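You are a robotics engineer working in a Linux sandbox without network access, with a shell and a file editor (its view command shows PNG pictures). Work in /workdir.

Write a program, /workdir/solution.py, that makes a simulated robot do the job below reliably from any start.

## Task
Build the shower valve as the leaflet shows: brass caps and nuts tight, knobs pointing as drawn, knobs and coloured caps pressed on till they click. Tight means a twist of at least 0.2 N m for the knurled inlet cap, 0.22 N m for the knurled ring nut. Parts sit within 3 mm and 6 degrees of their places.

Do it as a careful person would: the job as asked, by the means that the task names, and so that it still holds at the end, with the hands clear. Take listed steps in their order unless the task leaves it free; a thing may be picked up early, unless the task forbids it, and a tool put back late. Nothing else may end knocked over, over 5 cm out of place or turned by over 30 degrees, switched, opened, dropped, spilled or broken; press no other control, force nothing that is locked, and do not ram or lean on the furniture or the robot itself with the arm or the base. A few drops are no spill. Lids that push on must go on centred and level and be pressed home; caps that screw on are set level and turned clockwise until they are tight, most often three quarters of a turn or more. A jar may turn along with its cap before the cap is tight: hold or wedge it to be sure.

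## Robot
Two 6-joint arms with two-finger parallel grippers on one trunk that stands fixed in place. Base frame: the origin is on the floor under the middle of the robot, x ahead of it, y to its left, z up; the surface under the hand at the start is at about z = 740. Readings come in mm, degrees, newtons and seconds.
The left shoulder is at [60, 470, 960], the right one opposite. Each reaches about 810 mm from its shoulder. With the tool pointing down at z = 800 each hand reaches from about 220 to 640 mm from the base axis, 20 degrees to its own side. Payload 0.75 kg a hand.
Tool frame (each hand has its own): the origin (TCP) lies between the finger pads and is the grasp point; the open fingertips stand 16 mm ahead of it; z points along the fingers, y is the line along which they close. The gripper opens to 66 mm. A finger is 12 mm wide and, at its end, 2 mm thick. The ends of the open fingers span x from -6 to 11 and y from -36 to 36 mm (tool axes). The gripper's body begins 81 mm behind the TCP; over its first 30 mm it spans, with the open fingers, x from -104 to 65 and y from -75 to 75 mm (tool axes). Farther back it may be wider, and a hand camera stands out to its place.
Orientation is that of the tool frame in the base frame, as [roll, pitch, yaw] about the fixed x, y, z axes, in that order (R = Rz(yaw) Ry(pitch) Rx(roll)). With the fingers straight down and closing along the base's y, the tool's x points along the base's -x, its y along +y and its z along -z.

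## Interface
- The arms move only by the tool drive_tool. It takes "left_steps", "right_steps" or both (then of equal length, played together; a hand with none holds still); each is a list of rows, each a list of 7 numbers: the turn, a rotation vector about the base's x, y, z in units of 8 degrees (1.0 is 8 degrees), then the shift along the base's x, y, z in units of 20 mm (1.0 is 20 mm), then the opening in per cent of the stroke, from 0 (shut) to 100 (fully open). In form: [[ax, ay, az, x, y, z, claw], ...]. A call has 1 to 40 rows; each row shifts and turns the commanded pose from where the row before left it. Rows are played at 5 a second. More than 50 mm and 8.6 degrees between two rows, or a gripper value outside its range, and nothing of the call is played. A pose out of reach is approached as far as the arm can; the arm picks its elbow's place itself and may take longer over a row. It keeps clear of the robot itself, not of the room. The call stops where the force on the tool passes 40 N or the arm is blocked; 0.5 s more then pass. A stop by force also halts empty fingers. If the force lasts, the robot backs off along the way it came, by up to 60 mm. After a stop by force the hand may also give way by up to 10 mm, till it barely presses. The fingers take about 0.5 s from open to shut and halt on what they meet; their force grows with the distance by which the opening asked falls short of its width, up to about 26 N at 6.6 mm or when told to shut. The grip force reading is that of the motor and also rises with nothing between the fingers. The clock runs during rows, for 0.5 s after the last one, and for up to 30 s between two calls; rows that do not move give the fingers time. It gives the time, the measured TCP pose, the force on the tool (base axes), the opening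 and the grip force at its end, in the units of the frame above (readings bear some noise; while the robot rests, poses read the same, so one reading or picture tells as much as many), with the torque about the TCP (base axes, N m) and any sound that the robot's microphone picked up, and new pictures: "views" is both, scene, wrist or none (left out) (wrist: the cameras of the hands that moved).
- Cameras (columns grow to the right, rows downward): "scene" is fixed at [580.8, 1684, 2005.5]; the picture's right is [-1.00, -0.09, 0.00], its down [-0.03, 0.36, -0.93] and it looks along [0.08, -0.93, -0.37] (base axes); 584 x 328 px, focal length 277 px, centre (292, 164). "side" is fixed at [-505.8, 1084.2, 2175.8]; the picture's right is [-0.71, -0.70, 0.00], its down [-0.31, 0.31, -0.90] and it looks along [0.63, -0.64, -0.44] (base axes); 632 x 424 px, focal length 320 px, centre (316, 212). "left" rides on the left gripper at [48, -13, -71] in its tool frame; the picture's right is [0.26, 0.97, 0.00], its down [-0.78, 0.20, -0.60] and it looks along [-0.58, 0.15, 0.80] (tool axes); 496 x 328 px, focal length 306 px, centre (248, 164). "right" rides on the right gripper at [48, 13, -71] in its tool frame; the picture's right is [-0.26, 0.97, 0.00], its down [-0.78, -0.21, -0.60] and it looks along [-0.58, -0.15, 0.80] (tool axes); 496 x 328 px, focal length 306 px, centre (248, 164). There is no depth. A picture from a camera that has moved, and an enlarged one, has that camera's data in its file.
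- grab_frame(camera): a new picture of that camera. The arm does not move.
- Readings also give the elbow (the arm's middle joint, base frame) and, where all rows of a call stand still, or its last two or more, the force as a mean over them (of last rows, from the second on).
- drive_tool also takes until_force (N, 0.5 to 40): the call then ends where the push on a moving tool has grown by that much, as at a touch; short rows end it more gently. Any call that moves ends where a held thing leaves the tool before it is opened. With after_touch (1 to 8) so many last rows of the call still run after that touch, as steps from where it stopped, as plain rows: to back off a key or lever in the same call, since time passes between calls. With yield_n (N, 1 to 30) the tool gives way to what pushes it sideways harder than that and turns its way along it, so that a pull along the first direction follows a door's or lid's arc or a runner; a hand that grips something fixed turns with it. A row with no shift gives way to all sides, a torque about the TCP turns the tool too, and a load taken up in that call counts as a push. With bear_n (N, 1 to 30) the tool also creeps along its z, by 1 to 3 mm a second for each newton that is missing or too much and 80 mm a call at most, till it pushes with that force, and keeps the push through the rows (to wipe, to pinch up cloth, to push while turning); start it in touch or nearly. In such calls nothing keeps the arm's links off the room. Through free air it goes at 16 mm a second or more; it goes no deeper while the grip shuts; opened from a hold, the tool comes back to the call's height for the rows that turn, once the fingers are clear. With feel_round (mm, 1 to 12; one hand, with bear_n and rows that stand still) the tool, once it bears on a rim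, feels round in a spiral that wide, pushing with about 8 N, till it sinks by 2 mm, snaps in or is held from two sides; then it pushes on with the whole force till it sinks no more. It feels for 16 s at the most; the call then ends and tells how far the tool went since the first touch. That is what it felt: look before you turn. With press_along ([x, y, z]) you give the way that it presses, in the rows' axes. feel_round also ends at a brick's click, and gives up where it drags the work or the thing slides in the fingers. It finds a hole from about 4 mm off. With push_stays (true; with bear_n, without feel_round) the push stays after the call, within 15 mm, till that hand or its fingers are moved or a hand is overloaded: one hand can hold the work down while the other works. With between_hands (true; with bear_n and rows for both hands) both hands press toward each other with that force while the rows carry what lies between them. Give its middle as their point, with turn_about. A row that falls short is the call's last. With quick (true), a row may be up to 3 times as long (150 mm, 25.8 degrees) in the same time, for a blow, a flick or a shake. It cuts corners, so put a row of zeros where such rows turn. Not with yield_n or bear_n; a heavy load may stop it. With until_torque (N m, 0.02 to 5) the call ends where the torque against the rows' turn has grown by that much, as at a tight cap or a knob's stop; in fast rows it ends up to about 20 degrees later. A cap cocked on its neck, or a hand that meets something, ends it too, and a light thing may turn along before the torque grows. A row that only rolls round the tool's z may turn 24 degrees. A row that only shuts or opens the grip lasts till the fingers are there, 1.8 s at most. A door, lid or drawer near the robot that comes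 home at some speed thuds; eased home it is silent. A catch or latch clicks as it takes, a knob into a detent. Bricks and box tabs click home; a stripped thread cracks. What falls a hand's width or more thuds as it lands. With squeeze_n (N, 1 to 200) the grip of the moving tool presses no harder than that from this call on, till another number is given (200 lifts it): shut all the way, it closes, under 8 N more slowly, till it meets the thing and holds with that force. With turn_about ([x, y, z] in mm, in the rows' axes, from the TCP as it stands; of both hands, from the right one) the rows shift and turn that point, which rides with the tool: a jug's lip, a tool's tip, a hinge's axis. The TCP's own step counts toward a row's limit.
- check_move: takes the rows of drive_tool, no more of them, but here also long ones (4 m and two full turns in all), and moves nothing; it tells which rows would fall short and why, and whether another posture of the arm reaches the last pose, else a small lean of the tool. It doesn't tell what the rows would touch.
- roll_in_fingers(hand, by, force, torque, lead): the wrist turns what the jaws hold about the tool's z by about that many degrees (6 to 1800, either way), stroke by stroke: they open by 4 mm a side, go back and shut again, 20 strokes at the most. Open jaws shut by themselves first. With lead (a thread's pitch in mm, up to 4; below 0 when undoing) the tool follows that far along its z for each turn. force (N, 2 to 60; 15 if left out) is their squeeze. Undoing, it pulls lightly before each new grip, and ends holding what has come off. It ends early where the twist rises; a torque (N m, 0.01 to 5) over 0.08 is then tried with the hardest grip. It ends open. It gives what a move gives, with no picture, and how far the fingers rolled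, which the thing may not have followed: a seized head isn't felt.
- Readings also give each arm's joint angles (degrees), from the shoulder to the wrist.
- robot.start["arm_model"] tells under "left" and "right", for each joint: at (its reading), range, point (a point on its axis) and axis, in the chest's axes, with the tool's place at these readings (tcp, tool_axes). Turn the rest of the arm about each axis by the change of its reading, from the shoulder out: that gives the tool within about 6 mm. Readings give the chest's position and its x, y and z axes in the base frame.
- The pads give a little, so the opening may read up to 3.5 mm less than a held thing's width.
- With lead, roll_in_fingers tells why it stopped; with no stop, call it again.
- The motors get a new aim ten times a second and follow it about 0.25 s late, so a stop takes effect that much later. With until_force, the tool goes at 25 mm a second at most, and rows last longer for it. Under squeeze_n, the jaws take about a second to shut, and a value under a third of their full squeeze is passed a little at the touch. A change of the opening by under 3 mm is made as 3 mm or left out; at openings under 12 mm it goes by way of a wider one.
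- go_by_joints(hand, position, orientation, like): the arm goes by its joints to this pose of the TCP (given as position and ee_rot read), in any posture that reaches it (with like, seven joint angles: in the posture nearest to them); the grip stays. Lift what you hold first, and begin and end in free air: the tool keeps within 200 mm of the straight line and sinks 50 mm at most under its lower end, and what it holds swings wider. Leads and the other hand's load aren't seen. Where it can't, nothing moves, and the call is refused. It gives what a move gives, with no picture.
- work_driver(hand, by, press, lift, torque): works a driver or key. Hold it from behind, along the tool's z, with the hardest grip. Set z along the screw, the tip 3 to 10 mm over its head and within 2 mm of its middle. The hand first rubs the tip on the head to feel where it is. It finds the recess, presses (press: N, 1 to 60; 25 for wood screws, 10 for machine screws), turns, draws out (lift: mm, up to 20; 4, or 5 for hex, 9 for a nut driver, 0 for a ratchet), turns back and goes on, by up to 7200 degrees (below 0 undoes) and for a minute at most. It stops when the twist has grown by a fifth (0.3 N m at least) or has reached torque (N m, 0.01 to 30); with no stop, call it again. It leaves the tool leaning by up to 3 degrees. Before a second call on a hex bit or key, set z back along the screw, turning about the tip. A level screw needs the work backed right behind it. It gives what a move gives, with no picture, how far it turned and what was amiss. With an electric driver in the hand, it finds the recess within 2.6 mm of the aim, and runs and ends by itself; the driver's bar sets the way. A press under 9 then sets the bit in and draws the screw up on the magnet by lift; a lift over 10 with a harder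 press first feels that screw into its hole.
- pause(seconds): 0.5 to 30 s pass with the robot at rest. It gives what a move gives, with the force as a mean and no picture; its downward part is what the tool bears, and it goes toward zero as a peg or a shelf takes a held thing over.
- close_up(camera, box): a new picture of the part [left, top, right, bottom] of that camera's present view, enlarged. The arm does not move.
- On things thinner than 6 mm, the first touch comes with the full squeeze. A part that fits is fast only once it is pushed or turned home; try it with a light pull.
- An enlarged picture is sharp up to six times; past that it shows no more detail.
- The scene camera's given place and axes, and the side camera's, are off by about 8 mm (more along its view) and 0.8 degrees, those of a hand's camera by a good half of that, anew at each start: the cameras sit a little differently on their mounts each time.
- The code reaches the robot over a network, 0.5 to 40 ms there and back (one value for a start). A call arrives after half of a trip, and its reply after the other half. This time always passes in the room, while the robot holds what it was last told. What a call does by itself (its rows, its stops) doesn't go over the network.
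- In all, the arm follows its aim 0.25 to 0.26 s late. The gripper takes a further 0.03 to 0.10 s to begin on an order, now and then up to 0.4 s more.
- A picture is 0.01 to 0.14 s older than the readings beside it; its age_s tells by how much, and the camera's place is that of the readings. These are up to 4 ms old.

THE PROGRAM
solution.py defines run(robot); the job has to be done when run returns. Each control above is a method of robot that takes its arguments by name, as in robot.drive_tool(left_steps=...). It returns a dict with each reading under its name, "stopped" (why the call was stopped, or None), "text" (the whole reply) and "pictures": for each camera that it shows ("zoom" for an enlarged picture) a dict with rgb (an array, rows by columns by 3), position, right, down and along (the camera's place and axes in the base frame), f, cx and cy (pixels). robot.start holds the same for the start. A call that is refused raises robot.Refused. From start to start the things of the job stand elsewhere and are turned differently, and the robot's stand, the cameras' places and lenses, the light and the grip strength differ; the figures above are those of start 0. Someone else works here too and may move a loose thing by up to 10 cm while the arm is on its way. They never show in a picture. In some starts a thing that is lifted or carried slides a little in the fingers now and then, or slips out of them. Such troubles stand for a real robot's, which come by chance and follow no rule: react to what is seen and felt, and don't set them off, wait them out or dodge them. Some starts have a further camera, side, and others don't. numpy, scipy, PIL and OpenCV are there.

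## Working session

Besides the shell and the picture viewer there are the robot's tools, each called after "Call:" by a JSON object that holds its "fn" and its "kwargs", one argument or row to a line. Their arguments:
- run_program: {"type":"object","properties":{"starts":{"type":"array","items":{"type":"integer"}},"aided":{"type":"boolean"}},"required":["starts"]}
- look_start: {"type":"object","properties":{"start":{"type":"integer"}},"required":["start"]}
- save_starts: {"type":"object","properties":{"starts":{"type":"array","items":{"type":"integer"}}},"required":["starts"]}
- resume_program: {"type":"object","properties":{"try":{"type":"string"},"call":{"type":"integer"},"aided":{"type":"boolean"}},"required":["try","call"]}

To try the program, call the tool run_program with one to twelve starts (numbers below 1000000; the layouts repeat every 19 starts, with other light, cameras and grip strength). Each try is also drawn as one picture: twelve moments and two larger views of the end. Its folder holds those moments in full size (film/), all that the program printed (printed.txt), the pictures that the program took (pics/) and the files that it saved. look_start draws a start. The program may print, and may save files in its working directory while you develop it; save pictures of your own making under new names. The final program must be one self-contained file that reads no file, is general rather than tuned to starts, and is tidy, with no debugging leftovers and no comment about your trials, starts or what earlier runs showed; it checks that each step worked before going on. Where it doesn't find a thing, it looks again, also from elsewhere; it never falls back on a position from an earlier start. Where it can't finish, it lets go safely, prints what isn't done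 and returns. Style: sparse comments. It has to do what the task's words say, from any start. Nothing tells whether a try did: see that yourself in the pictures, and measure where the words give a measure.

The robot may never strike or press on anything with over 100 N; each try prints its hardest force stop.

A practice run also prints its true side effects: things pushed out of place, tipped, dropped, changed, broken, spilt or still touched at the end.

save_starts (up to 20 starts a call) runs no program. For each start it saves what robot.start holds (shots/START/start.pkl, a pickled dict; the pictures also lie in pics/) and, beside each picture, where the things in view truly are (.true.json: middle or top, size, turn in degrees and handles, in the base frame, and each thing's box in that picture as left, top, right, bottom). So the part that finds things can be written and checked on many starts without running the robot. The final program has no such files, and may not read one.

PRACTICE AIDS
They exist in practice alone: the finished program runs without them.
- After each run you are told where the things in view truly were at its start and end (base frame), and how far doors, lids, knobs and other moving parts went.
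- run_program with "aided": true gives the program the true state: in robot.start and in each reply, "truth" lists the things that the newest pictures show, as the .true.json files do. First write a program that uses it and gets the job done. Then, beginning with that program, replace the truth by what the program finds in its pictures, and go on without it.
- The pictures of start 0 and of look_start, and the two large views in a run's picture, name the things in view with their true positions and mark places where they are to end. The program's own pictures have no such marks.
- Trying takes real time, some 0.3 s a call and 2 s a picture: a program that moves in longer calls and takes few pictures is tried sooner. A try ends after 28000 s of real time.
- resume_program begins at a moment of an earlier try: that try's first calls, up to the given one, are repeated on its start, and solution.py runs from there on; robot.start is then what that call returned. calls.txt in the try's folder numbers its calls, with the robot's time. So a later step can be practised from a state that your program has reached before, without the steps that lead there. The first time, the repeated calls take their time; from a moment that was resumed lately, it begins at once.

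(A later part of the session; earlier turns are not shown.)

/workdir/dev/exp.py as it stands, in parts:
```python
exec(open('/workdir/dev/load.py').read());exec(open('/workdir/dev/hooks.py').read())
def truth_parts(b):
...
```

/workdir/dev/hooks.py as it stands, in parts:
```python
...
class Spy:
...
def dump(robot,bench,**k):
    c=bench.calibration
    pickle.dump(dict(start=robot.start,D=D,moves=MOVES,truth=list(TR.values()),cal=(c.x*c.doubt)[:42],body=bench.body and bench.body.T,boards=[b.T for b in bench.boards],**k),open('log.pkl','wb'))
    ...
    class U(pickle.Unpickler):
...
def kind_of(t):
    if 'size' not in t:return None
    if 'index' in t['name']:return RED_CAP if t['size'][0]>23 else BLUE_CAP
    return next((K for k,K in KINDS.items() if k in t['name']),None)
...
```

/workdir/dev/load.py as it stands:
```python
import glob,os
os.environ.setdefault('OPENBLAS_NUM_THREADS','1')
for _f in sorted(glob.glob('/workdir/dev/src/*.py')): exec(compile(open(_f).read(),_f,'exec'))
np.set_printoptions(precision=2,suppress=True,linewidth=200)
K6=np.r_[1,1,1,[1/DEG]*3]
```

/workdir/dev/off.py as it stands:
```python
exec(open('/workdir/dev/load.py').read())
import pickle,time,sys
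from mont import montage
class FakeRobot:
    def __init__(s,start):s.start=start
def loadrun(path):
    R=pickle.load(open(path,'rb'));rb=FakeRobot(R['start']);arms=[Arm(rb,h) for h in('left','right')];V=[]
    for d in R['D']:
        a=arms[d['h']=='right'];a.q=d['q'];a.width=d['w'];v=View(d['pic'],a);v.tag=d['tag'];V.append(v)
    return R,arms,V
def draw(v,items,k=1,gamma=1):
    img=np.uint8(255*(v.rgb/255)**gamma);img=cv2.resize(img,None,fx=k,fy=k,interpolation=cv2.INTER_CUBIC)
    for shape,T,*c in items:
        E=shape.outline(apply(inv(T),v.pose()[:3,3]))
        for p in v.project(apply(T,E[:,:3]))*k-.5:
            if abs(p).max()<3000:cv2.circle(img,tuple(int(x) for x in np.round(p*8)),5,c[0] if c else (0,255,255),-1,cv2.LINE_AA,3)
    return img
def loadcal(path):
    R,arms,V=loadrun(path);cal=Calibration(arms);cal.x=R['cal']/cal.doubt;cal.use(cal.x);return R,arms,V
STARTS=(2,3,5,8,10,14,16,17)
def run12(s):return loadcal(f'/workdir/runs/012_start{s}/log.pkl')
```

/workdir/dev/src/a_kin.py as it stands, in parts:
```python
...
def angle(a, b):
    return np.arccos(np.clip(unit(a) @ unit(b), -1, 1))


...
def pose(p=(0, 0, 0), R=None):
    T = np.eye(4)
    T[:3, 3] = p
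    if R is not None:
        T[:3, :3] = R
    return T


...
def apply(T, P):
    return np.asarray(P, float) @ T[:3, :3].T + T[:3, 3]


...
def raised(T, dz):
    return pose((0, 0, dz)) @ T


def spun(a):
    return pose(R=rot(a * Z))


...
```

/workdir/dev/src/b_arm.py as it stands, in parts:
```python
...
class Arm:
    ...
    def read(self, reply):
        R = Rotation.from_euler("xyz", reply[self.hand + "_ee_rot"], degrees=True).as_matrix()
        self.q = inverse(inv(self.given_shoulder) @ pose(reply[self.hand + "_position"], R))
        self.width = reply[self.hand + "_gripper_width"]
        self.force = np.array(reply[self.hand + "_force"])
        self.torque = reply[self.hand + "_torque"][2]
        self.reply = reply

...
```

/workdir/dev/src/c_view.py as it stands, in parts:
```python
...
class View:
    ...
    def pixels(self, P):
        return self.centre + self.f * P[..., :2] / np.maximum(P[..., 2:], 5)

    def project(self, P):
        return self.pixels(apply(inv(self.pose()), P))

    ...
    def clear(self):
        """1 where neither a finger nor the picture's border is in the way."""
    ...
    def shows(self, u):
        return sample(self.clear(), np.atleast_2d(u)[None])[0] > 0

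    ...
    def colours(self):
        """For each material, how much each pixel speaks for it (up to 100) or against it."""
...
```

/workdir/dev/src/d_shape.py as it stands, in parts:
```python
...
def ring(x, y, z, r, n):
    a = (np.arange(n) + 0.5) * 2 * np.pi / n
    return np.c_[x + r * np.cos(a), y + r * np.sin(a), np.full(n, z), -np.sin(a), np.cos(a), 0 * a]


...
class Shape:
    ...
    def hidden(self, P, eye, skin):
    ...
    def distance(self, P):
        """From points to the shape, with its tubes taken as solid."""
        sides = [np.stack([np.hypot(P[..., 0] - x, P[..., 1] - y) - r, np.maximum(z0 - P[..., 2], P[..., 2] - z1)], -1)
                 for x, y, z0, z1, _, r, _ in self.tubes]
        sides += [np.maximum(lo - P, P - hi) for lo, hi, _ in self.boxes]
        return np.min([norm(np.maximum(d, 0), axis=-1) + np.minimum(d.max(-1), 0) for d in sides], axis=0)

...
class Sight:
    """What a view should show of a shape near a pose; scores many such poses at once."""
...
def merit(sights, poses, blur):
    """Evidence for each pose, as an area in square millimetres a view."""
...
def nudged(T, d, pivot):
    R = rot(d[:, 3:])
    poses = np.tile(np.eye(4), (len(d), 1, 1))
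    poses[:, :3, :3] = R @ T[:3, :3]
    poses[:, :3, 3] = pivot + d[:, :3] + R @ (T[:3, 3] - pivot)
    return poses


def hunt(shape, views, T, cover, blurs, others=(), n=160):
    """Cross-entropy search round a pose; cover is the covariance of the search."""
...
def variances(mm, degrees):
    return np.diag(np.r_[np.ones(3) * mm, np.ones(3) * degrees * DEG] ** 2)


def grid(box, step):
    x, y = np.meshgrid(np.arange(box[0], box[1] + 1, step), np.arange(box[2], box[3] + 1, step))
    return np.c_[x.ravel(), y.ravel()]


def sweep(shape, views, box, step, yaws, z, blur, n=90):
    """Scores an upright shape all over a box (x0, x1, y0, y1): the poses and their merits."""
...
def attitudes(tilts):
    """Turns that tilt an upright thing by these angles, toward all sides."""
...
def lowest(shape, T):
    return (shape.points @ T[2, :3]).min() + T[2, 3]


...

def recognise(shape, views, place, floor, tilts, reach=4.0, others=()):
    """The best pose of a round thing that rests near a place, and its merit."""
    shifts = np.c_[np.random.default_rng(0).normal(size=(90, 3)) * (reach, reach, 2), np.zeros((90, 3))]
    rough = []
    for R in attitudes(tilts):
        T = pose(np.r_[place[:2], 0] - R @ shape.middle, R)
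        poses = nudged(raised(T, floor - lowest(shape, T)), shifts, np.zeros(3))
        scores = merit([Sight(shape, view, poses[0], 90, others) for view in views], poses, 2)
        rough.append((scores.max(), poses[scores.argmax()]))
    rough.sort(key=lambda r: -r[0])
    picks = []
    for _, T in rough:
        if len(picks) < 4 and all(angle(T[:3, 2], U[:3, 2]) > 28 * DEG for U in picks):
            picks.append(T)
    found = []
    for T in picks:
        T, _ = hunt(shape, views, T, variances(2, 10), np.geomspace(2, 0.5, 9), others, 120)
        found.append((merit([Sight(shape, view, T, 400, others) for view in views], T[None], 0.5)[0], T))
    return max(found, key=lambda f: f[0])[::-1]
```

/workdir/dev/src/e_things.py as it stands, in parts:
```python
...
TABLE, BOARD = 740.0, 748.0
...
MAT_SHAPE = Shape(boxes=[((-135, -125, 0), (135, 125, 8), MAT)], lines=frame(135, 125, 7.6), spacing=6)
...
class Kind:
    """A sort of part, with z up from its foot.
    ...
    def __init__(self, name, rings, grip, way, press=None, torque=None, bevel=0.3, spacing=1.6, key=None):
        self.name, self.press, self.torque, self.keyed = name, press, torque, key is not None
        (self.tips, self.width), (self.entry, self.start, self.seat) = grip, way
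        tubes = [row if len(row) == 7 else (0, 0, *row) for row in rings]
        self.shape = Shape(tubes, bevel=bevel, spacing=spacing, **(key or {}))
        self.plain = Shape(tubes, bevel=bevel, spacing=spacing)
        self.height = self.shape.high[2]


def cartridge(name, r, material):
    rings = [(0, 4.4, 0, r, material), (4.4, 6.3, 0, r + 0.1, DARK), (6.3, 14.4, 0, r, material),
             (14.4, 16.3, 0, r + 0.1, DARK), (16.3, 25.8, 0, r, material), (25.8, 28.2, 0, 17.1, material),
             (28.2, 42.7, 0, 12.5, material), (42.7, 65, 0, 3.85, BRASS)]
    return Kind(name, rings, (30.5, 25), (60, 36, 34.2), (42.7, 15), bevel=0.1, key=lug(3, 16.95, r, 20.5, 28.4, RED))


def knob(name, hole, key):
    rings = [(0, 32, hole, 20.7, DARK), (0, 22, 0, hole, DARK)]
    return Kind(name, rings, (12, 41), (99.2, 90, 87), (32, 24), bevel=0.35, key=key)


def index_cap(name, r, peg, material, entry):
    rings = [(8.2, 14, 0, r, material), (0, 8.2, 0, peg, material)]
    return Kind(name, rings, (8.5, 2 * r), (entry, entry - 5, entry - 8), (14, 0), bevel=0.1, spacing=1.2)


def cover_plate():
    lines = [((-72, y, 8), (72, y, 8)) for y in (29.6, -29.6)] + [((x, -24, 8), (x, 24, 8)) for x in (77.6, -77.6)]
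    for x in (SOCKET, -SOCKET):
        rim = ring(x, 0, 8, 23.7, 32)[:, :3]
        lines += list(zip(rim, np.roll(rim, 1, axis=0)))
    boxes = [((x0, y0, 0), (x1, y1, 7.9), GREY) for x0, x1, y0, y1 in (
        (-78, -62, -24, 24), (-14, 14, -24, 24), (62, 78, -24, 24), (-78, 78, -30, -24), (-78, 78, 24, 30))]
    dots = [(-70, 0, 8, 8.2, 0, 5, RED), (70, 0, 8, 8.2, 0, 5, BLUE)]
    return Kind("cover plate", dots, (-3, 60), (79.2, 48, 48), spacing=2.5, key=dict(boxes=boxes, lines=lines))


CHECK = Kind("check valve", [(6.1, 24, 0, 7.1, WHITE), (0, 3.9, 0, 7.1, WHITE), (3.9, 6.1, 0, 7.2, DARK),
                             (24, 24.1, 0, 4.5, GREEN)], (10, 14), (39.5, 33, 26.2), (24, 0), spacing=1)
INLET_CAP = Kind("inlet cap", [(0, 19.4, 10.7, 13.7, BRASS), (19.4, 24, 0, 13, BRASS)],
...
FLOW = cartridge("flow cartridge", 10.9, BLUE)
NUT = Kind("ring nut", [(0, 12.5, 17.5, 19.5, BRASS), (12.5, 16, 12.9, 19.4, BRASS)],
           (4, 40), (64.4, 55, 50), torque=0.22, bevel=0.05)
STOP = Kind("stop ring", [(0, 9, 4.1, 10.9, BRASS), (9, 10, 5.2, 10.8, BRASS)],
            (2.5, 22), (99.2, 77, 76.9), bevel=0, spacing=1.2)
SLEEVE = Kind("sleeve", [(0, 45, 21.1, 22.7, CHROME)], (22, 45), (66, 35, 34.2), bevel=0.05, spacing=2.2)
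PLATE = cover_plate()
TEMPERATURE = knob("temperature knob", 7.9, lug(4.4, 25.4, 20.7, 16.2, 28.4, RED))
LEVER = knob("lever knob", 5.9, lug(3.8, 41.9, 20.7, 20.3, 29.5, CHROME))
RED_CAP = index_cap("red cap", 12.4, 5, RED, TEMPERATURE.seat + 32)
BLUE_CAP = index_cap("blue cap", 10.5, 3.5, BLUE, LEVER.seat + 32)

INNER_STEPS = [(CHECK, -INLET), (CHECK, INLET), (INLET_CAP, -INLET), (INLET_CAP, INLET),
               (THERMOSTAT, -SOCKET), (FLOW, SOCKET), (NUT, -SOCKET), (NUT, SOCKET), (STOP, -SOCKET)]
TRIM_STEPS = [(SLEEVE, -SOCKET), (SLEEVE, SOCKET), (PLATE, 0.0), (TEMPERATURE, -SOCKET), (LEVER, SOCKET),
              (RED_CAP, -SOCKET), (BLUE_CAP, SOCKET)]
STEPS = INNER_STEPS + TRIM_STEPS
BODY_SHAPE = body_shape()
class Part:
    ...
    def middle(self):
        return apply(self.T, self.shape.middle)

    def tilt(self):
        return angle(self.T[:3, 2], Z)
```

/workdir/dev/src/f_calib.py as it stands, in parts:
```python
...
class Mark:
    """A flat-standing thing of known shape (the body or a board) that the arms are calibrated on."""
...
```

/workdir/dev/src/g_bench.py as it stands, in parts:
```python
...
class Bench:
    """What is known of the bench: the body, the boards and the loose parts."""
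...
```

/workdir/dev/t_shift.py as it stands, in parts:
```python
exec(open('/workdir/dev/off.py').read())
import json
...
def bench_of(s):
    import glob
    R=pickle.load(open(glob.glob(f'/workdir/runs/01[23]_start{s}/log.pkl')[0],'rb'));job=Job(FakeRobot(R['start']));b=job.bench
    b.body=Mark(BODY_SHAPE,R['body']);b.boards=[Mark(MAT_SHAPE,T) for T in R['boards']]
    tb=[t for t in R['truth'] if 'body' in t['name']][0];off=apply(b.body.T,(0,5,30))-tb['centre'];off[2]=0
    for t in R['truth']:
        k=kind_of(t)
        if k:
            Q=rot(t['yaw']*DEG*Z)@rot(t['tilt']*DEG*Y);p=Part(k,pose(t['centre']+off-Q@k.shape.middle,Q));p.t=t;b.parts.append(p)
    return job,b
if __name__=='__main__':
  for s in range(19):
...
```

View /tmp/m.png

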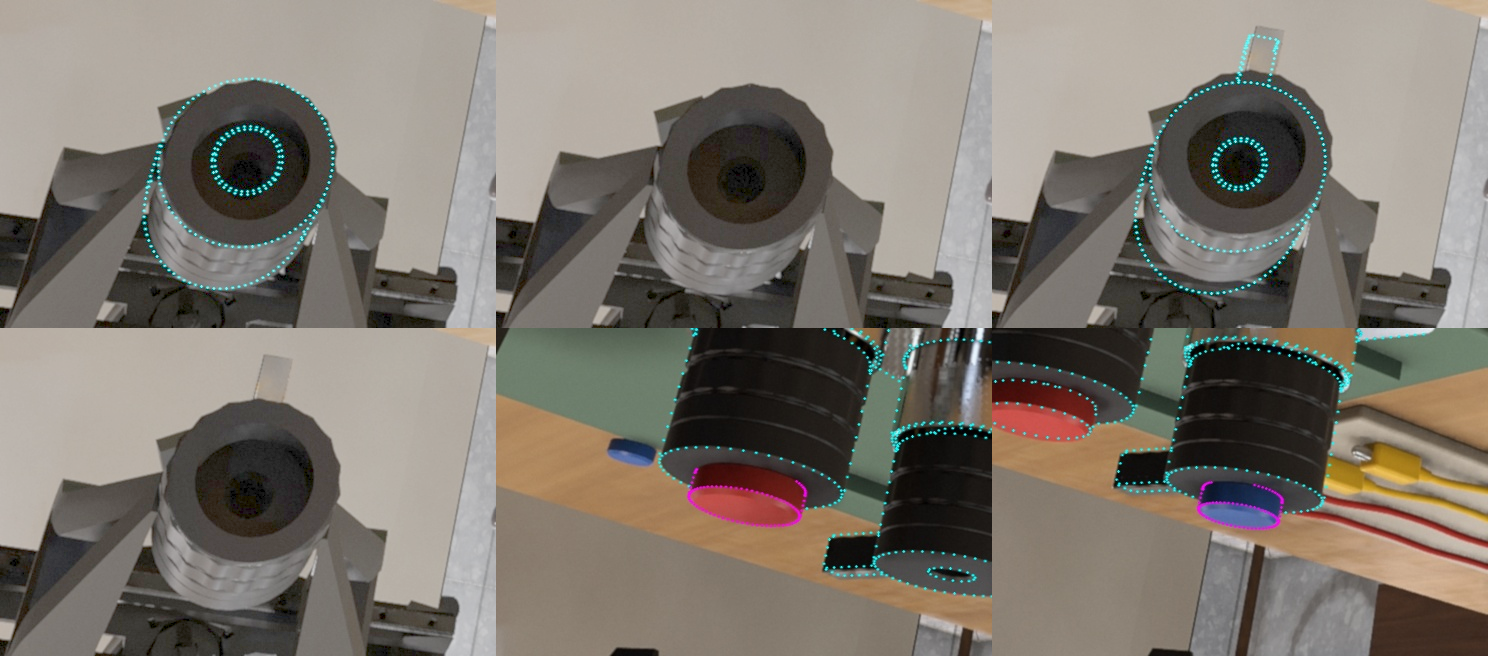

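```bash
cd /workdir/dev
python3 - <<'E'
s=open('src/e_things.py').read()
s=s.replace("(30.5, 25), (60, 36, 34.2), (42.7, 15)","(29.5, 25), (60, 36.5, 34.3), (42.7, 15)")
s=s.replace("""    rings = [(0, 32, hole, 20.7, DARK), (0, 22, 0, hole, DARK)]
    return Kind(name, rings, (12, 41), (99.2, 90, 87), (32, 24), bevel=0.35, key=key)""","""    rings = [(8, 32, hole, 20.7, DARK), (8, 22, 0, hole, DARK), (0, 8, 14.5, 20.7, DARK)]
    return Kind(name, rings, (9, 41), (92, 82.3, 81.1), (32, 24), bevel=0.35, key=key)""")
s=s.replace("def index_cap(name, r, peg, material, entry):","def index_cap(name, r, peg, material):")
s=s.replace("(8.5, 2 * r), (entry, entry - 5, entry - 8), (14, 0)","(7.5, 2 * r), (113.1, 108.5, 105.4), (14, 0)")
s=s.replace(", RED, TEMPERATURE.seat + 32)",", RED)").replace(", BLUE, LEVER.seat + 32)",", BLUE)")
s=s.replace("(4, 40), (64.4, 55, 50)","(3, 40), (64.5, 56, 51.6)").replace("(0, 12.5, 17.5, 19.5, BRASS), (12.5, 16, 12.9, 19.4, BRASS)","(0, 12.5, 17.5, 19.7, BRASS), (12.5, 16, 12.9, 19.5, BRASS)")
s=s.replace("(2.5, 22), (99.2, 77, 76.9)","(2, 22), (99.5, 79, 77.8)").replace("(22, 45), (66, 35, 34.2)","(18, 45), (67.6, 37, 34.5)").replace("(-3, 60), (79.2, 48, 48)","(-5, 60), (79.5, 50, 48.1)")
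s=s.replace("(39.5, 33, 26.2)","(39.5, 33, 26.3)")
s=s.replace("        self.height = self.shape.high[2]\n","""        self.height = self.shape.high[2]
        self.material = np.bincount(self.shape.materials).argmax()
        self.heart = self.shape.points[self.shape.materials == self.material, 2].mean() * Z
""")
open('src/e_things.py','w').write(s)
s=open('src/d_shape.py').read()
s=s[:s.index("def recognise(")].rstrip()+"\n"
open('src/d_shape.py','w').write(s)
E
cat > src/ee_search.py <<'E'

# --------------------------------------------------------------- searching

RESTING = (0, 22, 50, 90, 180)
ANYHOW = (0, 20, 42, 65, 90, 115, 150, 180)


def best_views(views, point, radius, n):
    """The views that show a place best."""
    rim = ring(*point, radius, 8)[:, :3]
    worth = [view.shows(view.project(rim)).mean() ** 4 * view.f / norm(view.pose()[:3, 3] - point) ** 2
             * (apply(inv(view.pose()), point)[2] > 50) for view in views]
    return [views[i] for i in np.argsort(worth)[::-1][:n] if worth[i] > 0.15 * max(worth)]


def material_maps(views, box, body):
    """For each material, a map from above of where all views agree that it is."""
    places, layers = grid(box, 3), []
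    for z in (TABLE + 7, BOARD + 6, BOARD + 17):
        P = np.c_[places, np.full(len(places), z)]
        total, count = 0, 0
        for view in views:
            local = apply(inv(view.pose()), P)
            u = np.clip(view.pixels(local), 0, SIZE - 1).astype(int)
            shown = (view.clear()[u[:, 1], u[:, 0]] > 0) & (local[:, 2] > 50)
            shown[shown] = ~body.shape.hidden(apply(inv(body.T), P[shown]), apply(inv(body.T), view.pose()[:3, 3]), -2)
            weight = shown * (300 / norm(local, axis=1)) ** 2
            total, count = total + weight * (view.colours()[:, u[:, 1], u[:, 0]] + 100.0) / 200, count + weight
        layers.append((total / np.maximum(count, 1)) ** 2)
    return places, np.max(layers, axis=0).reshape(CHROME + 1, -1, len(np.unique(places[:, 0])))


def peaks(places, scores, least, apart, n):
    found = []
    for i in np.argsort(-scores):
        if scores[i] < least or len(found) == n:
            break
        if all(norm(places[i] - places[j]) > apart for j in found):
            found.append(i)
    return found


def blobs(kind, places, maps):
    """Where the colour of a kind of part shows."""
    reach = kind.width / 2
    blurred = cv2.GaussianBlur(np.float32(maps[kind.material]), (0, 0), 0.2 * reach)
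    tops = blurred >= cv2.dilate(blurred, np.ones((5, 5), np.uint8))
    return places[peaks(places, (blurred * tops).ravel(), 0.1, reach, 9)]


def outlines(kind, views, box):
    """Where the outline of a shiny part shows: poses, best first."""
    found = []
    for x, y in grid((box[0] + 45, box[1] + 30, box[2] + 45, box[3] + 30), 90):
        seen = best_views(views, np.array([x, y, BOARD + 20]), 50, 4)
        yaws, z = (np.arange(0, 180, 6) * DEG, BOARD + 7) if kind is PLATE else ([0], BOARD - 1)
        if seen:
            found.append(sweep(kind.plain if kind is SLEEVE else kind.shape, seen, (x - 45, x + 44, y - 45, y + 44),
                               7 if kind is PLATE else 3, yaws, z, 5 if kind is PLATE else 3))
    poses, scores = (np.concatenate(column) for column in zip(*found))
    return poses[peaks(poses[:, :2, 3], scores, 0, 25, 3 if kind is PLATE else 8)]


def recognise(kind, views, place, floor, tilts, others=(), guesses=3):
    """The best pose of a round part that rests near a place, and its merit."""
    shape, rough = kind.plain, []
    shifts = np.c_[np.random.default_rng(0).normal(size=(90, 3)) * (5, 5, 2.5), np.zeros((90, 3))]
    for R in attitudes([tilt for tilt in tilts if tilt <= 90 or kind is not SLEEVE]):
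        T = pose(np.r_[place[:2], 0] - R @ kind.heart, R)
        poses = nudged(raised(T, floor - lowest(shape, T)), shifts * (1 + (kind is SLEEVE and R[2, 2] < 0.99)), np.zeros(3))
        scores = merit([Sight(shape, view, poses[0], 70, others) for view in views], poses, 2.5)
        rough.append((scores.max(), poses[scores.argmax()]))
    rough.sort(key=lambda r: -r[0])
    if rough[0][0] < 0:
        return rough[0][::-1]
    picks = []
    for _, T in rough:
        if len(picks) < guesses and all(angle(T[:3, 2], U[:3, 2]) > 28 * DEG for U in picks):
            picks.append(T)
    picks = [hunt(shape, views, T, variances(2.5, 10), np.geomspace(2.5, 0.6, 9), others, 110)[0] for T in picks]
    return best_of(shape, views, picks, others)


def best_of(shape, views, poses, others=()):
    merits = [merit([Sight(shape, view, T, 400, others) for view in views], T[None], 0.6)[0] for T in poses]
    return poses[np.argmax(merits)], max(merits)


def recognise_plate(views, T):
    cover = variances((5, 5, 3), (2, 2, 3))
    T = hunt(PLATE.shape, views, T, cover, np.geomspace(4, 0.6, 12))[0]
    return best_of(PLATE.shape, views, [T, T @ spun(np.pi)])


def overlap(a, b):
    """How deep two parts reach into each other."""
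    return -min(p.shape.distance(apply(inv(p.T) @ q.T, q.shape.points[::5])).min() for p, q in ((a, b), (b, a)))
E
python3 - <<'E'
s=open('/workdir/dev/src/g_bench.py').read()
s+='''
    def floor(self, place):
        """The height of what a part would rest on at a place."""
        P = np.r_[place[:2], TABLE]
        return BOARD if any((abs(apply(inv(board.T), P)[:2]) < (135, 125)).all() for board in self.boards) else TABLE

    def detect(self, views, box, kinds):
        """Finds parts of these kinds in a box, the plainest first."""
        places, maps = material_maps(views, box, self.body)
        body, guesses = [(self.body.shape, self.body.T)], []
        for kind in dict.fromkeys(kinds):
            if kind is PLATE:
                fits = [recognise_plate(best_views(views, T[:3, 3], 70, 4), T) for T in outlines(kind, views, box)]
            else:
                spots = outlines(kind, views, box)[:, :2, 3] if kind is SLEEVE else blobs(kind, places, maps)
                sights = [(best_views(views, np.r_[spot, BOARD + 15], kind.shape.radius, 4), spot) for spot in spots]
                fits = [recognise(kind, seen, spot, self.floor(spot), RESTING, body, 2) for seen, spot in sights if seen]
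            guesses += [(score, Part(kind, T)) for T, score in fits if score > 0]
        found, wanted = [], list(kinds)
        self.guesses = guesses
        for score, part in sorted(guesses, key=lambda g: -g[0]):
            part.score = score
            if part.kind in wanted and all(overlap(part, other) < 4.5 for other in found + [self.body]):
                wanted.remove(part.kind)
                found.append(part)
        return found

    def region(self, arm):
        """The box round an arm's board in which its parts may lie."""
        x, y = self.boards[self.arms.index(arm)].T[:2, 3]
        return (x - 190, x + 200, *sorted((y - arm.side * 250, y + arm.side * 220)))
'''
open('/workdir/dev/src/g_bench.py','w').write(s)
E
cat > t_det.py <<'E'
exec(open('/workdir/dev/off.py').read())
def note(*a):pass
exec('KINDS='+open('/workdir/dev/hooks.py').read().split('KINDS=')[1])
def setup(s):
    R,arms,V=loadcal(glob.glob(f'/workdir/runs/01[23]_start{s}/log.pkl')[0]);b=Bench(FakeRobot(R['start']));b.arms=arms
    b.body=Mark(BODY_SHAPE,R['body']);b.boards=[Mark(MAT_SHAPE,T) for T in R['boards']]
    tb=[t for t in R['truth'] if 'body' in t['name']][0];off=apply(b.body.T,(0,5,30))-tb['centre'];off[2]=0
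    return R,b,V,off
if __name__=='__main__':
  for s in map(int,sys.argv[1:]):
    R,b,V,off=setup(s);out=[];t0=time.process_time();res=[]
    for arm,steps in zip(b.arms,(INNER_STEPS,TRIM_STEPS)):
        views=[v for v in V if v.arm is arm and v.f<400];kinds=[k for k,_ in steps]
        found=b.detect(views,b.region(arm),kinds);res+=[(STEPS.index(next(st for st in STEPS if st[0] is p.kind)),p.T,p.score) for p in found]
        T=[t for t in R['truth'] if kind_of(t) in kinds];used=[]
        for t in T:
            k=kind_of(t);ps=[p for p in found if p.kind is k];d=lambda p:norm((apply(p.T,(p.shape.low+p.shape.high)/2*(0,0,1))-off-t['centre']))
            lim=10+(11 if k is LEVER else 0);p=min(ps,key=d) if ps else None
            if p is None or d(p)>lim:
                g=[(round(sc),round(d(q))) for sc,q in b.guesses if q.kind is k and d(q)<25];near=[(q.kind.name,round(q.score)) for q in found if d(q)<25]
                out.append(f"MISS {k.name}{t['centre']}t{t['tilt']} {g} {near}")
            else:
                used.append(p);tt=p.tilt()/DEG
                if abs((min(tt,180-tt) if k is SLEEVE else tt)-t['tilt'])>20:out.append(f"tilt {k.name} {tt:.0f}/{t['tilt']}")
        out+=[f"FALSE {p.kind.name}{p.middle().round()} {p.score:.0f}" for p in found if p not in used]
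    pickle.dump(res,open(f'/tmp/det{s}.pkl','wb'));print(s,f'{time.process_time()-t0:.0f}s',*out,sep='; ',flush=True)
E
export OPENBLAS_NUM_THREADS=1; (python3 t_det.py 0 1 2 3 4 5 6 7 8 9 > /tmp/a.txt 2>&1 & python3 t_det.py 10 11 12 13 14 15 16 17 18 > /tmp/b.txt 2>&1; wait); cat /tmp/a.txt /tmp/b.txt
```

```text
0; 47s; MISS check valve[612.0, 268.0, 760.0]t0 [] []; tilt inlet cap 160/20; tilt inlet cap 48/90; MISS check valve[347.0, 249.0, 760.0]t0 [] []; FALSE check valve[647. 342. 749.] 820; FALSE check valve[645. 459. 755.] 809
1; 40s; MISS check valve[412.0, 201.0, 760.0]t0 [] []; tilt inlet cap 179/0; MISS check valve[329.0, 164.0, 760.0]t0 [] []; FALSE check valve[604. 433. 750.] 889; FALSE check valve[606. 401. 746.] 749
2; 35s; MISS check valve[552.0, 452.0, 760.0]t0 [] []; MISS thermostat cartridge[380.0, 303.0, 780.0]t0 [] []; MISS check valve[518.0, 295.0, 760.0]t0 [] []; FALSE thermostat cartridge[234. 585. 754.] 1706; FALSE check valve[248. 324. 749.] 906; FALSE check valve[601. 503. 748.] 783; MISS sleeve[308.0, -303.0, 770.0]t0 [(1436, 2)] [('temperature knob', 1895)]; MISS temperature knob[296.0, -185.0, 764.0]t0 [(936, 1)] [('sleeve', 824)]; FALSE temperature knob[ 312. -305.  778.] 1895; FALSE sleeve[ 299. -184.  764.] 824
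3; 42s; MISS check valve[593.0, 301.0, 760.0]t0 [] []; MISS check valve[476.0, 372.0, 760.0]t0 [] []; tilt inlet cap 176/0; FALSE check valve[641. 467. 745.] 855; FALSE check valve[636. 472. 754.] 819
4; 36s; MISS check valve[453.0, 221.0, 760.0]t0 [] []; MISS check valve[527.0, 381.0, 760.0]t0 [] []; MISS thermostat cartridge[515.0, 325.0, 780.0]t0 [] []; tilt inlet cap 169/20; FALSE thermostat cartridge[612. 409. 767.] 1279; FALSE check valve[598. 444. 749.] 811; FALSE check valve[250. 459. 747.] 719; MISS sleeve[551.0, -200.0, 767.0]t14 [(1041, 1)] []; FALSE sleeve[ 664. -126.  768.] 1155
5; 39s; MISS check valve[273.0, 390.0, 747.0]t90 [] []; MISS check valve[342.0, 228.0, 760.0]t0 [] []; MISS thermostat cartridge[554.0, 380.0, 780.0]t0 [] []; FALSE thermostat cartridge[598. 338. 767.] 1157; FALSE check valve[584. 445. 753.] 832; FALSE check valve[237. 439. 740.] 555; MISS sleeve[397.0, -306.0, 770.0]t0 [(1312, 2)] [('lever knob', 1834)]; tilt temperature knob 179/0; MISS lever knob[329.0, -346.0, 764.0]t0 [(1233, 13)] []; FALSE lever knob[ 398. -302.  778.] 1834; FALSE sleeve[ 666. -189.  771.] 957
6; 42s; MISS check valve[349.0, 367.0, 760.0]t0 [] []; MISS thermostat cartridge[554.0, 375.0, 780.0]t0 [] []; MISS check valve[318.0, 234.0, 747.0]t90 [] []; FALSE thermostat cartridge[224. 536. 751.] 1608; FALSE check valve[244. 589. 740.] 651; FALSE check valve[241. 414. 757.] 631
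7; 41s; tilt inlet cap 179/0; MISS check valve[392.0, 267.0, 760.0]t0 [] []; MISS check valve[268.0, 184.0, 747.0]t90 [] []; FALSE check valve[248. 478. 743.] 862; FALSE check valve[595. 365. 748.] 791; MISS sleeve[416.0, -319.0, 770.0]t0 [(1434, 3)] [('lever knob', 1805)]; tilt temperature knob 178/0; MISS lever knob[338.0, -364.0, 764.0]t0 [(1143, 8)] [('sleeve', 968)]; FALSE lever knob[ 415. -324.  777.] 1805; FALSE sleeve[ 347. -368.  757.] 968
8; 48s; MISS check valve[558.0, 175.0, 747.0]t90 [] []; MISS check valve[457.0, 313.0, 760.0]t0 [] []; FALSE check valve[643. 465. 748.] 870; FALSE check valve[642. 421. 749.] 862; MISS sleeve[472.0, -179.0, 770.0]t0 [(1132, 2)] [('lever knob', 1935)]; MISS temperature knob[533.0, -367.0, 764.0]t0 [(1655, 3)] [('sleeve', 773)]; MISS lever knob[378.0, -248.0, 764.0]t0 [(1892, 10)] [('temperature knob', 1804)]; FALSE lever knob[ 473. -182.  780.] 1935; FALSE temperature knob[ 374. -260.  764.] 1804; FALSE sleeve[ 527. -367.  759.] 773
9; 43s; MISS check valve[355.0, 399.0, 760.0]t0 [] []; MISS check valve[492.0, 402.0, 760.0]t0 [] []; FALSE check valve[194. 371. 746.] 954; FALSE check valve[544. 566. 748.] 764; MISS temperature knob[300.0, -105.0, 764.0]t0 [(883, 6)] []; FALSE temperature knob[192. -42. 759.] 1866
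10; 45s; MISS check valve[264.0, 204.0, 760.0]t0 [] []; MISS check valve[237.0, 454.0, 752.0]t0 [] []; MISS thermostat cartridge[506.0, 375.0, 780.0]t0 [] []; tilt inlet cap 177/0; FALSE thermostat cartridge[185. 494. 754.] 1098; FALSE check valve[541. 463. 749.] 632; FALSE check valve[539. 424. 751.] 596; FALSE blue cap[ 382. -320.  756.] 749
11; 49s; MISS check valve[553.0, 195.0, 760.0]t0 [] []; MISS check valve[348.0, 211.0, 760.0]t0 [] []; FALSE check valve[651. 393. 749.] 824; FALSE check valve[302. 442. 746.] 767; MISS temperature knob[412.0, -293.0, 764.0]t0 [(1155, 2)] []; FALSE temperature knob[ 296. -155.  762.] 2024
12; 38s; MISS check valve[473.0, 146.0, 760.0]t0 [] []; MISS check valve[375.0, 213.0, 760.0]t0 [] []; tilt flow cartridge 170/0; tilt inlet cap 178/0; FALSE check valve[545. 370. 749.] 736; FALSE check valve[198. 294. 743.] 704; MISS sleeve[267.0, -311.0, 770.0]t0 [(1164, 1)] [('lever knob', 1845)]; MISS temperature knob[293.0, -387.0, 764.0]t0 [(1332, 4)] [('sleeve', 904)]; MISS lever knob[398.0, -484.0, 764.0]t0 [(1638, 12)] []; FALSE lever knob[ 276. -310.  773.] 1845; FALSE temperature knob[ 190. -187.  767.] 1756; FALSE sleeve[ 297. -380.  756.] 904
13; 36s; MISS check valve[368.0, 498.0, 760.0]t0 [] []; tilt inlet cap 178/0; MISS check valve[263.0, 330.0, 760.0]t0 [] []; FALSE check valve[540. 509. 749.] 763; FALSE check valve[539. 540. 752.] 752; MISS temperature knob[300.0, -126.0, 764.0]t0 [(1111, 4)] []; FALSE temperature knob[190. -62. 757.] 1897
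14; 43s; MISS check valve[535.0, 358.0, 760.0]t0 [] []; MISS check valve[478.0, 357.0, 760.0]t0 [] []; MISS thermostat cartridge[398.0, 387.0, 780.0]t0 [] []; tilt inlet cap 160/21; FALSE thermostat cartridge[213. 412. 757.] 1390; FALSE check valve[585. 595. 750.] 714; FALSE check valve[586. 560. 747.] 709; tilt red cap 177/0
15; 40s; MISS check valve[429.0, 349.0, 760.0]t0 [] []; MISS check valve[289.0, 380.0, 760.0]t0 [] []; FALSE check valve[602. 433. 749.] 825; FALSE check valve[250. 346. 753.] 566; MISS temperature knob[393.0, -226.0, 763.0]t19 [(948, 5)] []; MISS blue cap[313.0, -221.0, 750.0]t90 [(357, 12)] [('blue cap', 357)]; FALSE temperature knob[ 235. -165.  755.] 1281; FALSE blue cap[ 316. -218.  744.] 357
16; 38s; MISS check valve[539.0, 194.0, 747.0]t90 [] []; MISS check valve[376.0, 309.0, 760.0]t0 [] []; tilt inlet cap 178/0; MISS thermostat cartridge[369.0, 358.0, 781.0]t0 [] []; MISS thermostat cartridge[374.0, 358.0, 780.0]t0 [] []; FALSE check valve[553. 409. 749.] 616; FALSE check valve[552. 405. 750.] 600; MISS sleeve[355.0, -262.0, 770.0]t0 [(1258, 5)] [('lever knob', 1690)]; MISS temperature knob[371.0, -401.0, 764.0]t0 [(744, 3)] []; MISS lever knob[277.0, -376.0, 764.0]t0 [(306, 14)] [('sleeve', 766)]; tilt blue cap 175/0; FALSE lever knob[ 357. -268.  782.] 1690; FALSE sleeve[ 268. -385.  765.] 766; FALSE temperature knob[ 170. -296.  765.] 762
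17; 41s; MISS check valve[508.0, 401.0, 760.0]t0 [] []; MISS thermostat cartridge[430.0, 409.0, 780.0]t0 [] []; MISS ring nut[454.0, 547.0, 756.0]t0 [(1958, 10)] [('ring nut', 1958)]; tilt check valve 20/0; FALSE ring nut[446. 554. 758.] 1958; FALSE thermostat cartridge[217. 304. 758.] 1666; FALSE check valve[239. 312. 745.] 944; tilt temperature knob 22/0; MISS red cap[338.0, -312.0, 749.0]t51 [(547, 10)] [('red cap', 547)]; FALSE red cap[ 350. -306.  749.] 547
18; 41s; MISS check valve[533.0, 174.0, 760.0]t0 [] []; MISS thermostat cartridge[454.0, 339.0, 780.0]t0 [] []; MISS check valve[359.0, 210.0, 760.0]t0 [] []; FALSE thermostat cartridge[607. 409. 761.] 1590; FALSE check valve[242. 357. 735.] 765; FALSE check valve[594. 369. 745.] 639; tilt temperature knob 175/0
```

```bash
cd /workdir; ls; ls dev dev/src; wc -l dev/src/*.py
```

```text
dev
pics
runs
shots
solution.py
start0
dev:
__pycache__
exp.py
fit.py
geo_body.py
geo_body2.py
geo_finger.py
geo_parts.py
hooks.py
kin.py
layouts.py
lg
lib0.py
load.py
mont.py
off.py
sfm0.py
sfm1.py
sm.py
src
t_best.py
t_bias.py
t_cal.py
t_det.py
t_edge.py
t_shift.py

dev/src:
a_kin.py
b_arm.py
c_view.py
d_shape.py
e_things.py
ee_search.py
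f_calib.py
g_bench.py
h_plan.py
i_job.py
  125 dev/src/a_kin.py
  236 dev/src/b_arm.py
  121 dev/src/c_view.py
  266 dev/src/d_shape.py
  150 dev/src/e_things.py
   97 dev/src/ee_search.py
  115 dev/src/f_calib.py
  160 dev/src/g_bench.py
  200 dev/src/h_plan.py
  274 dev/src/i_job.py
 1744 total
```

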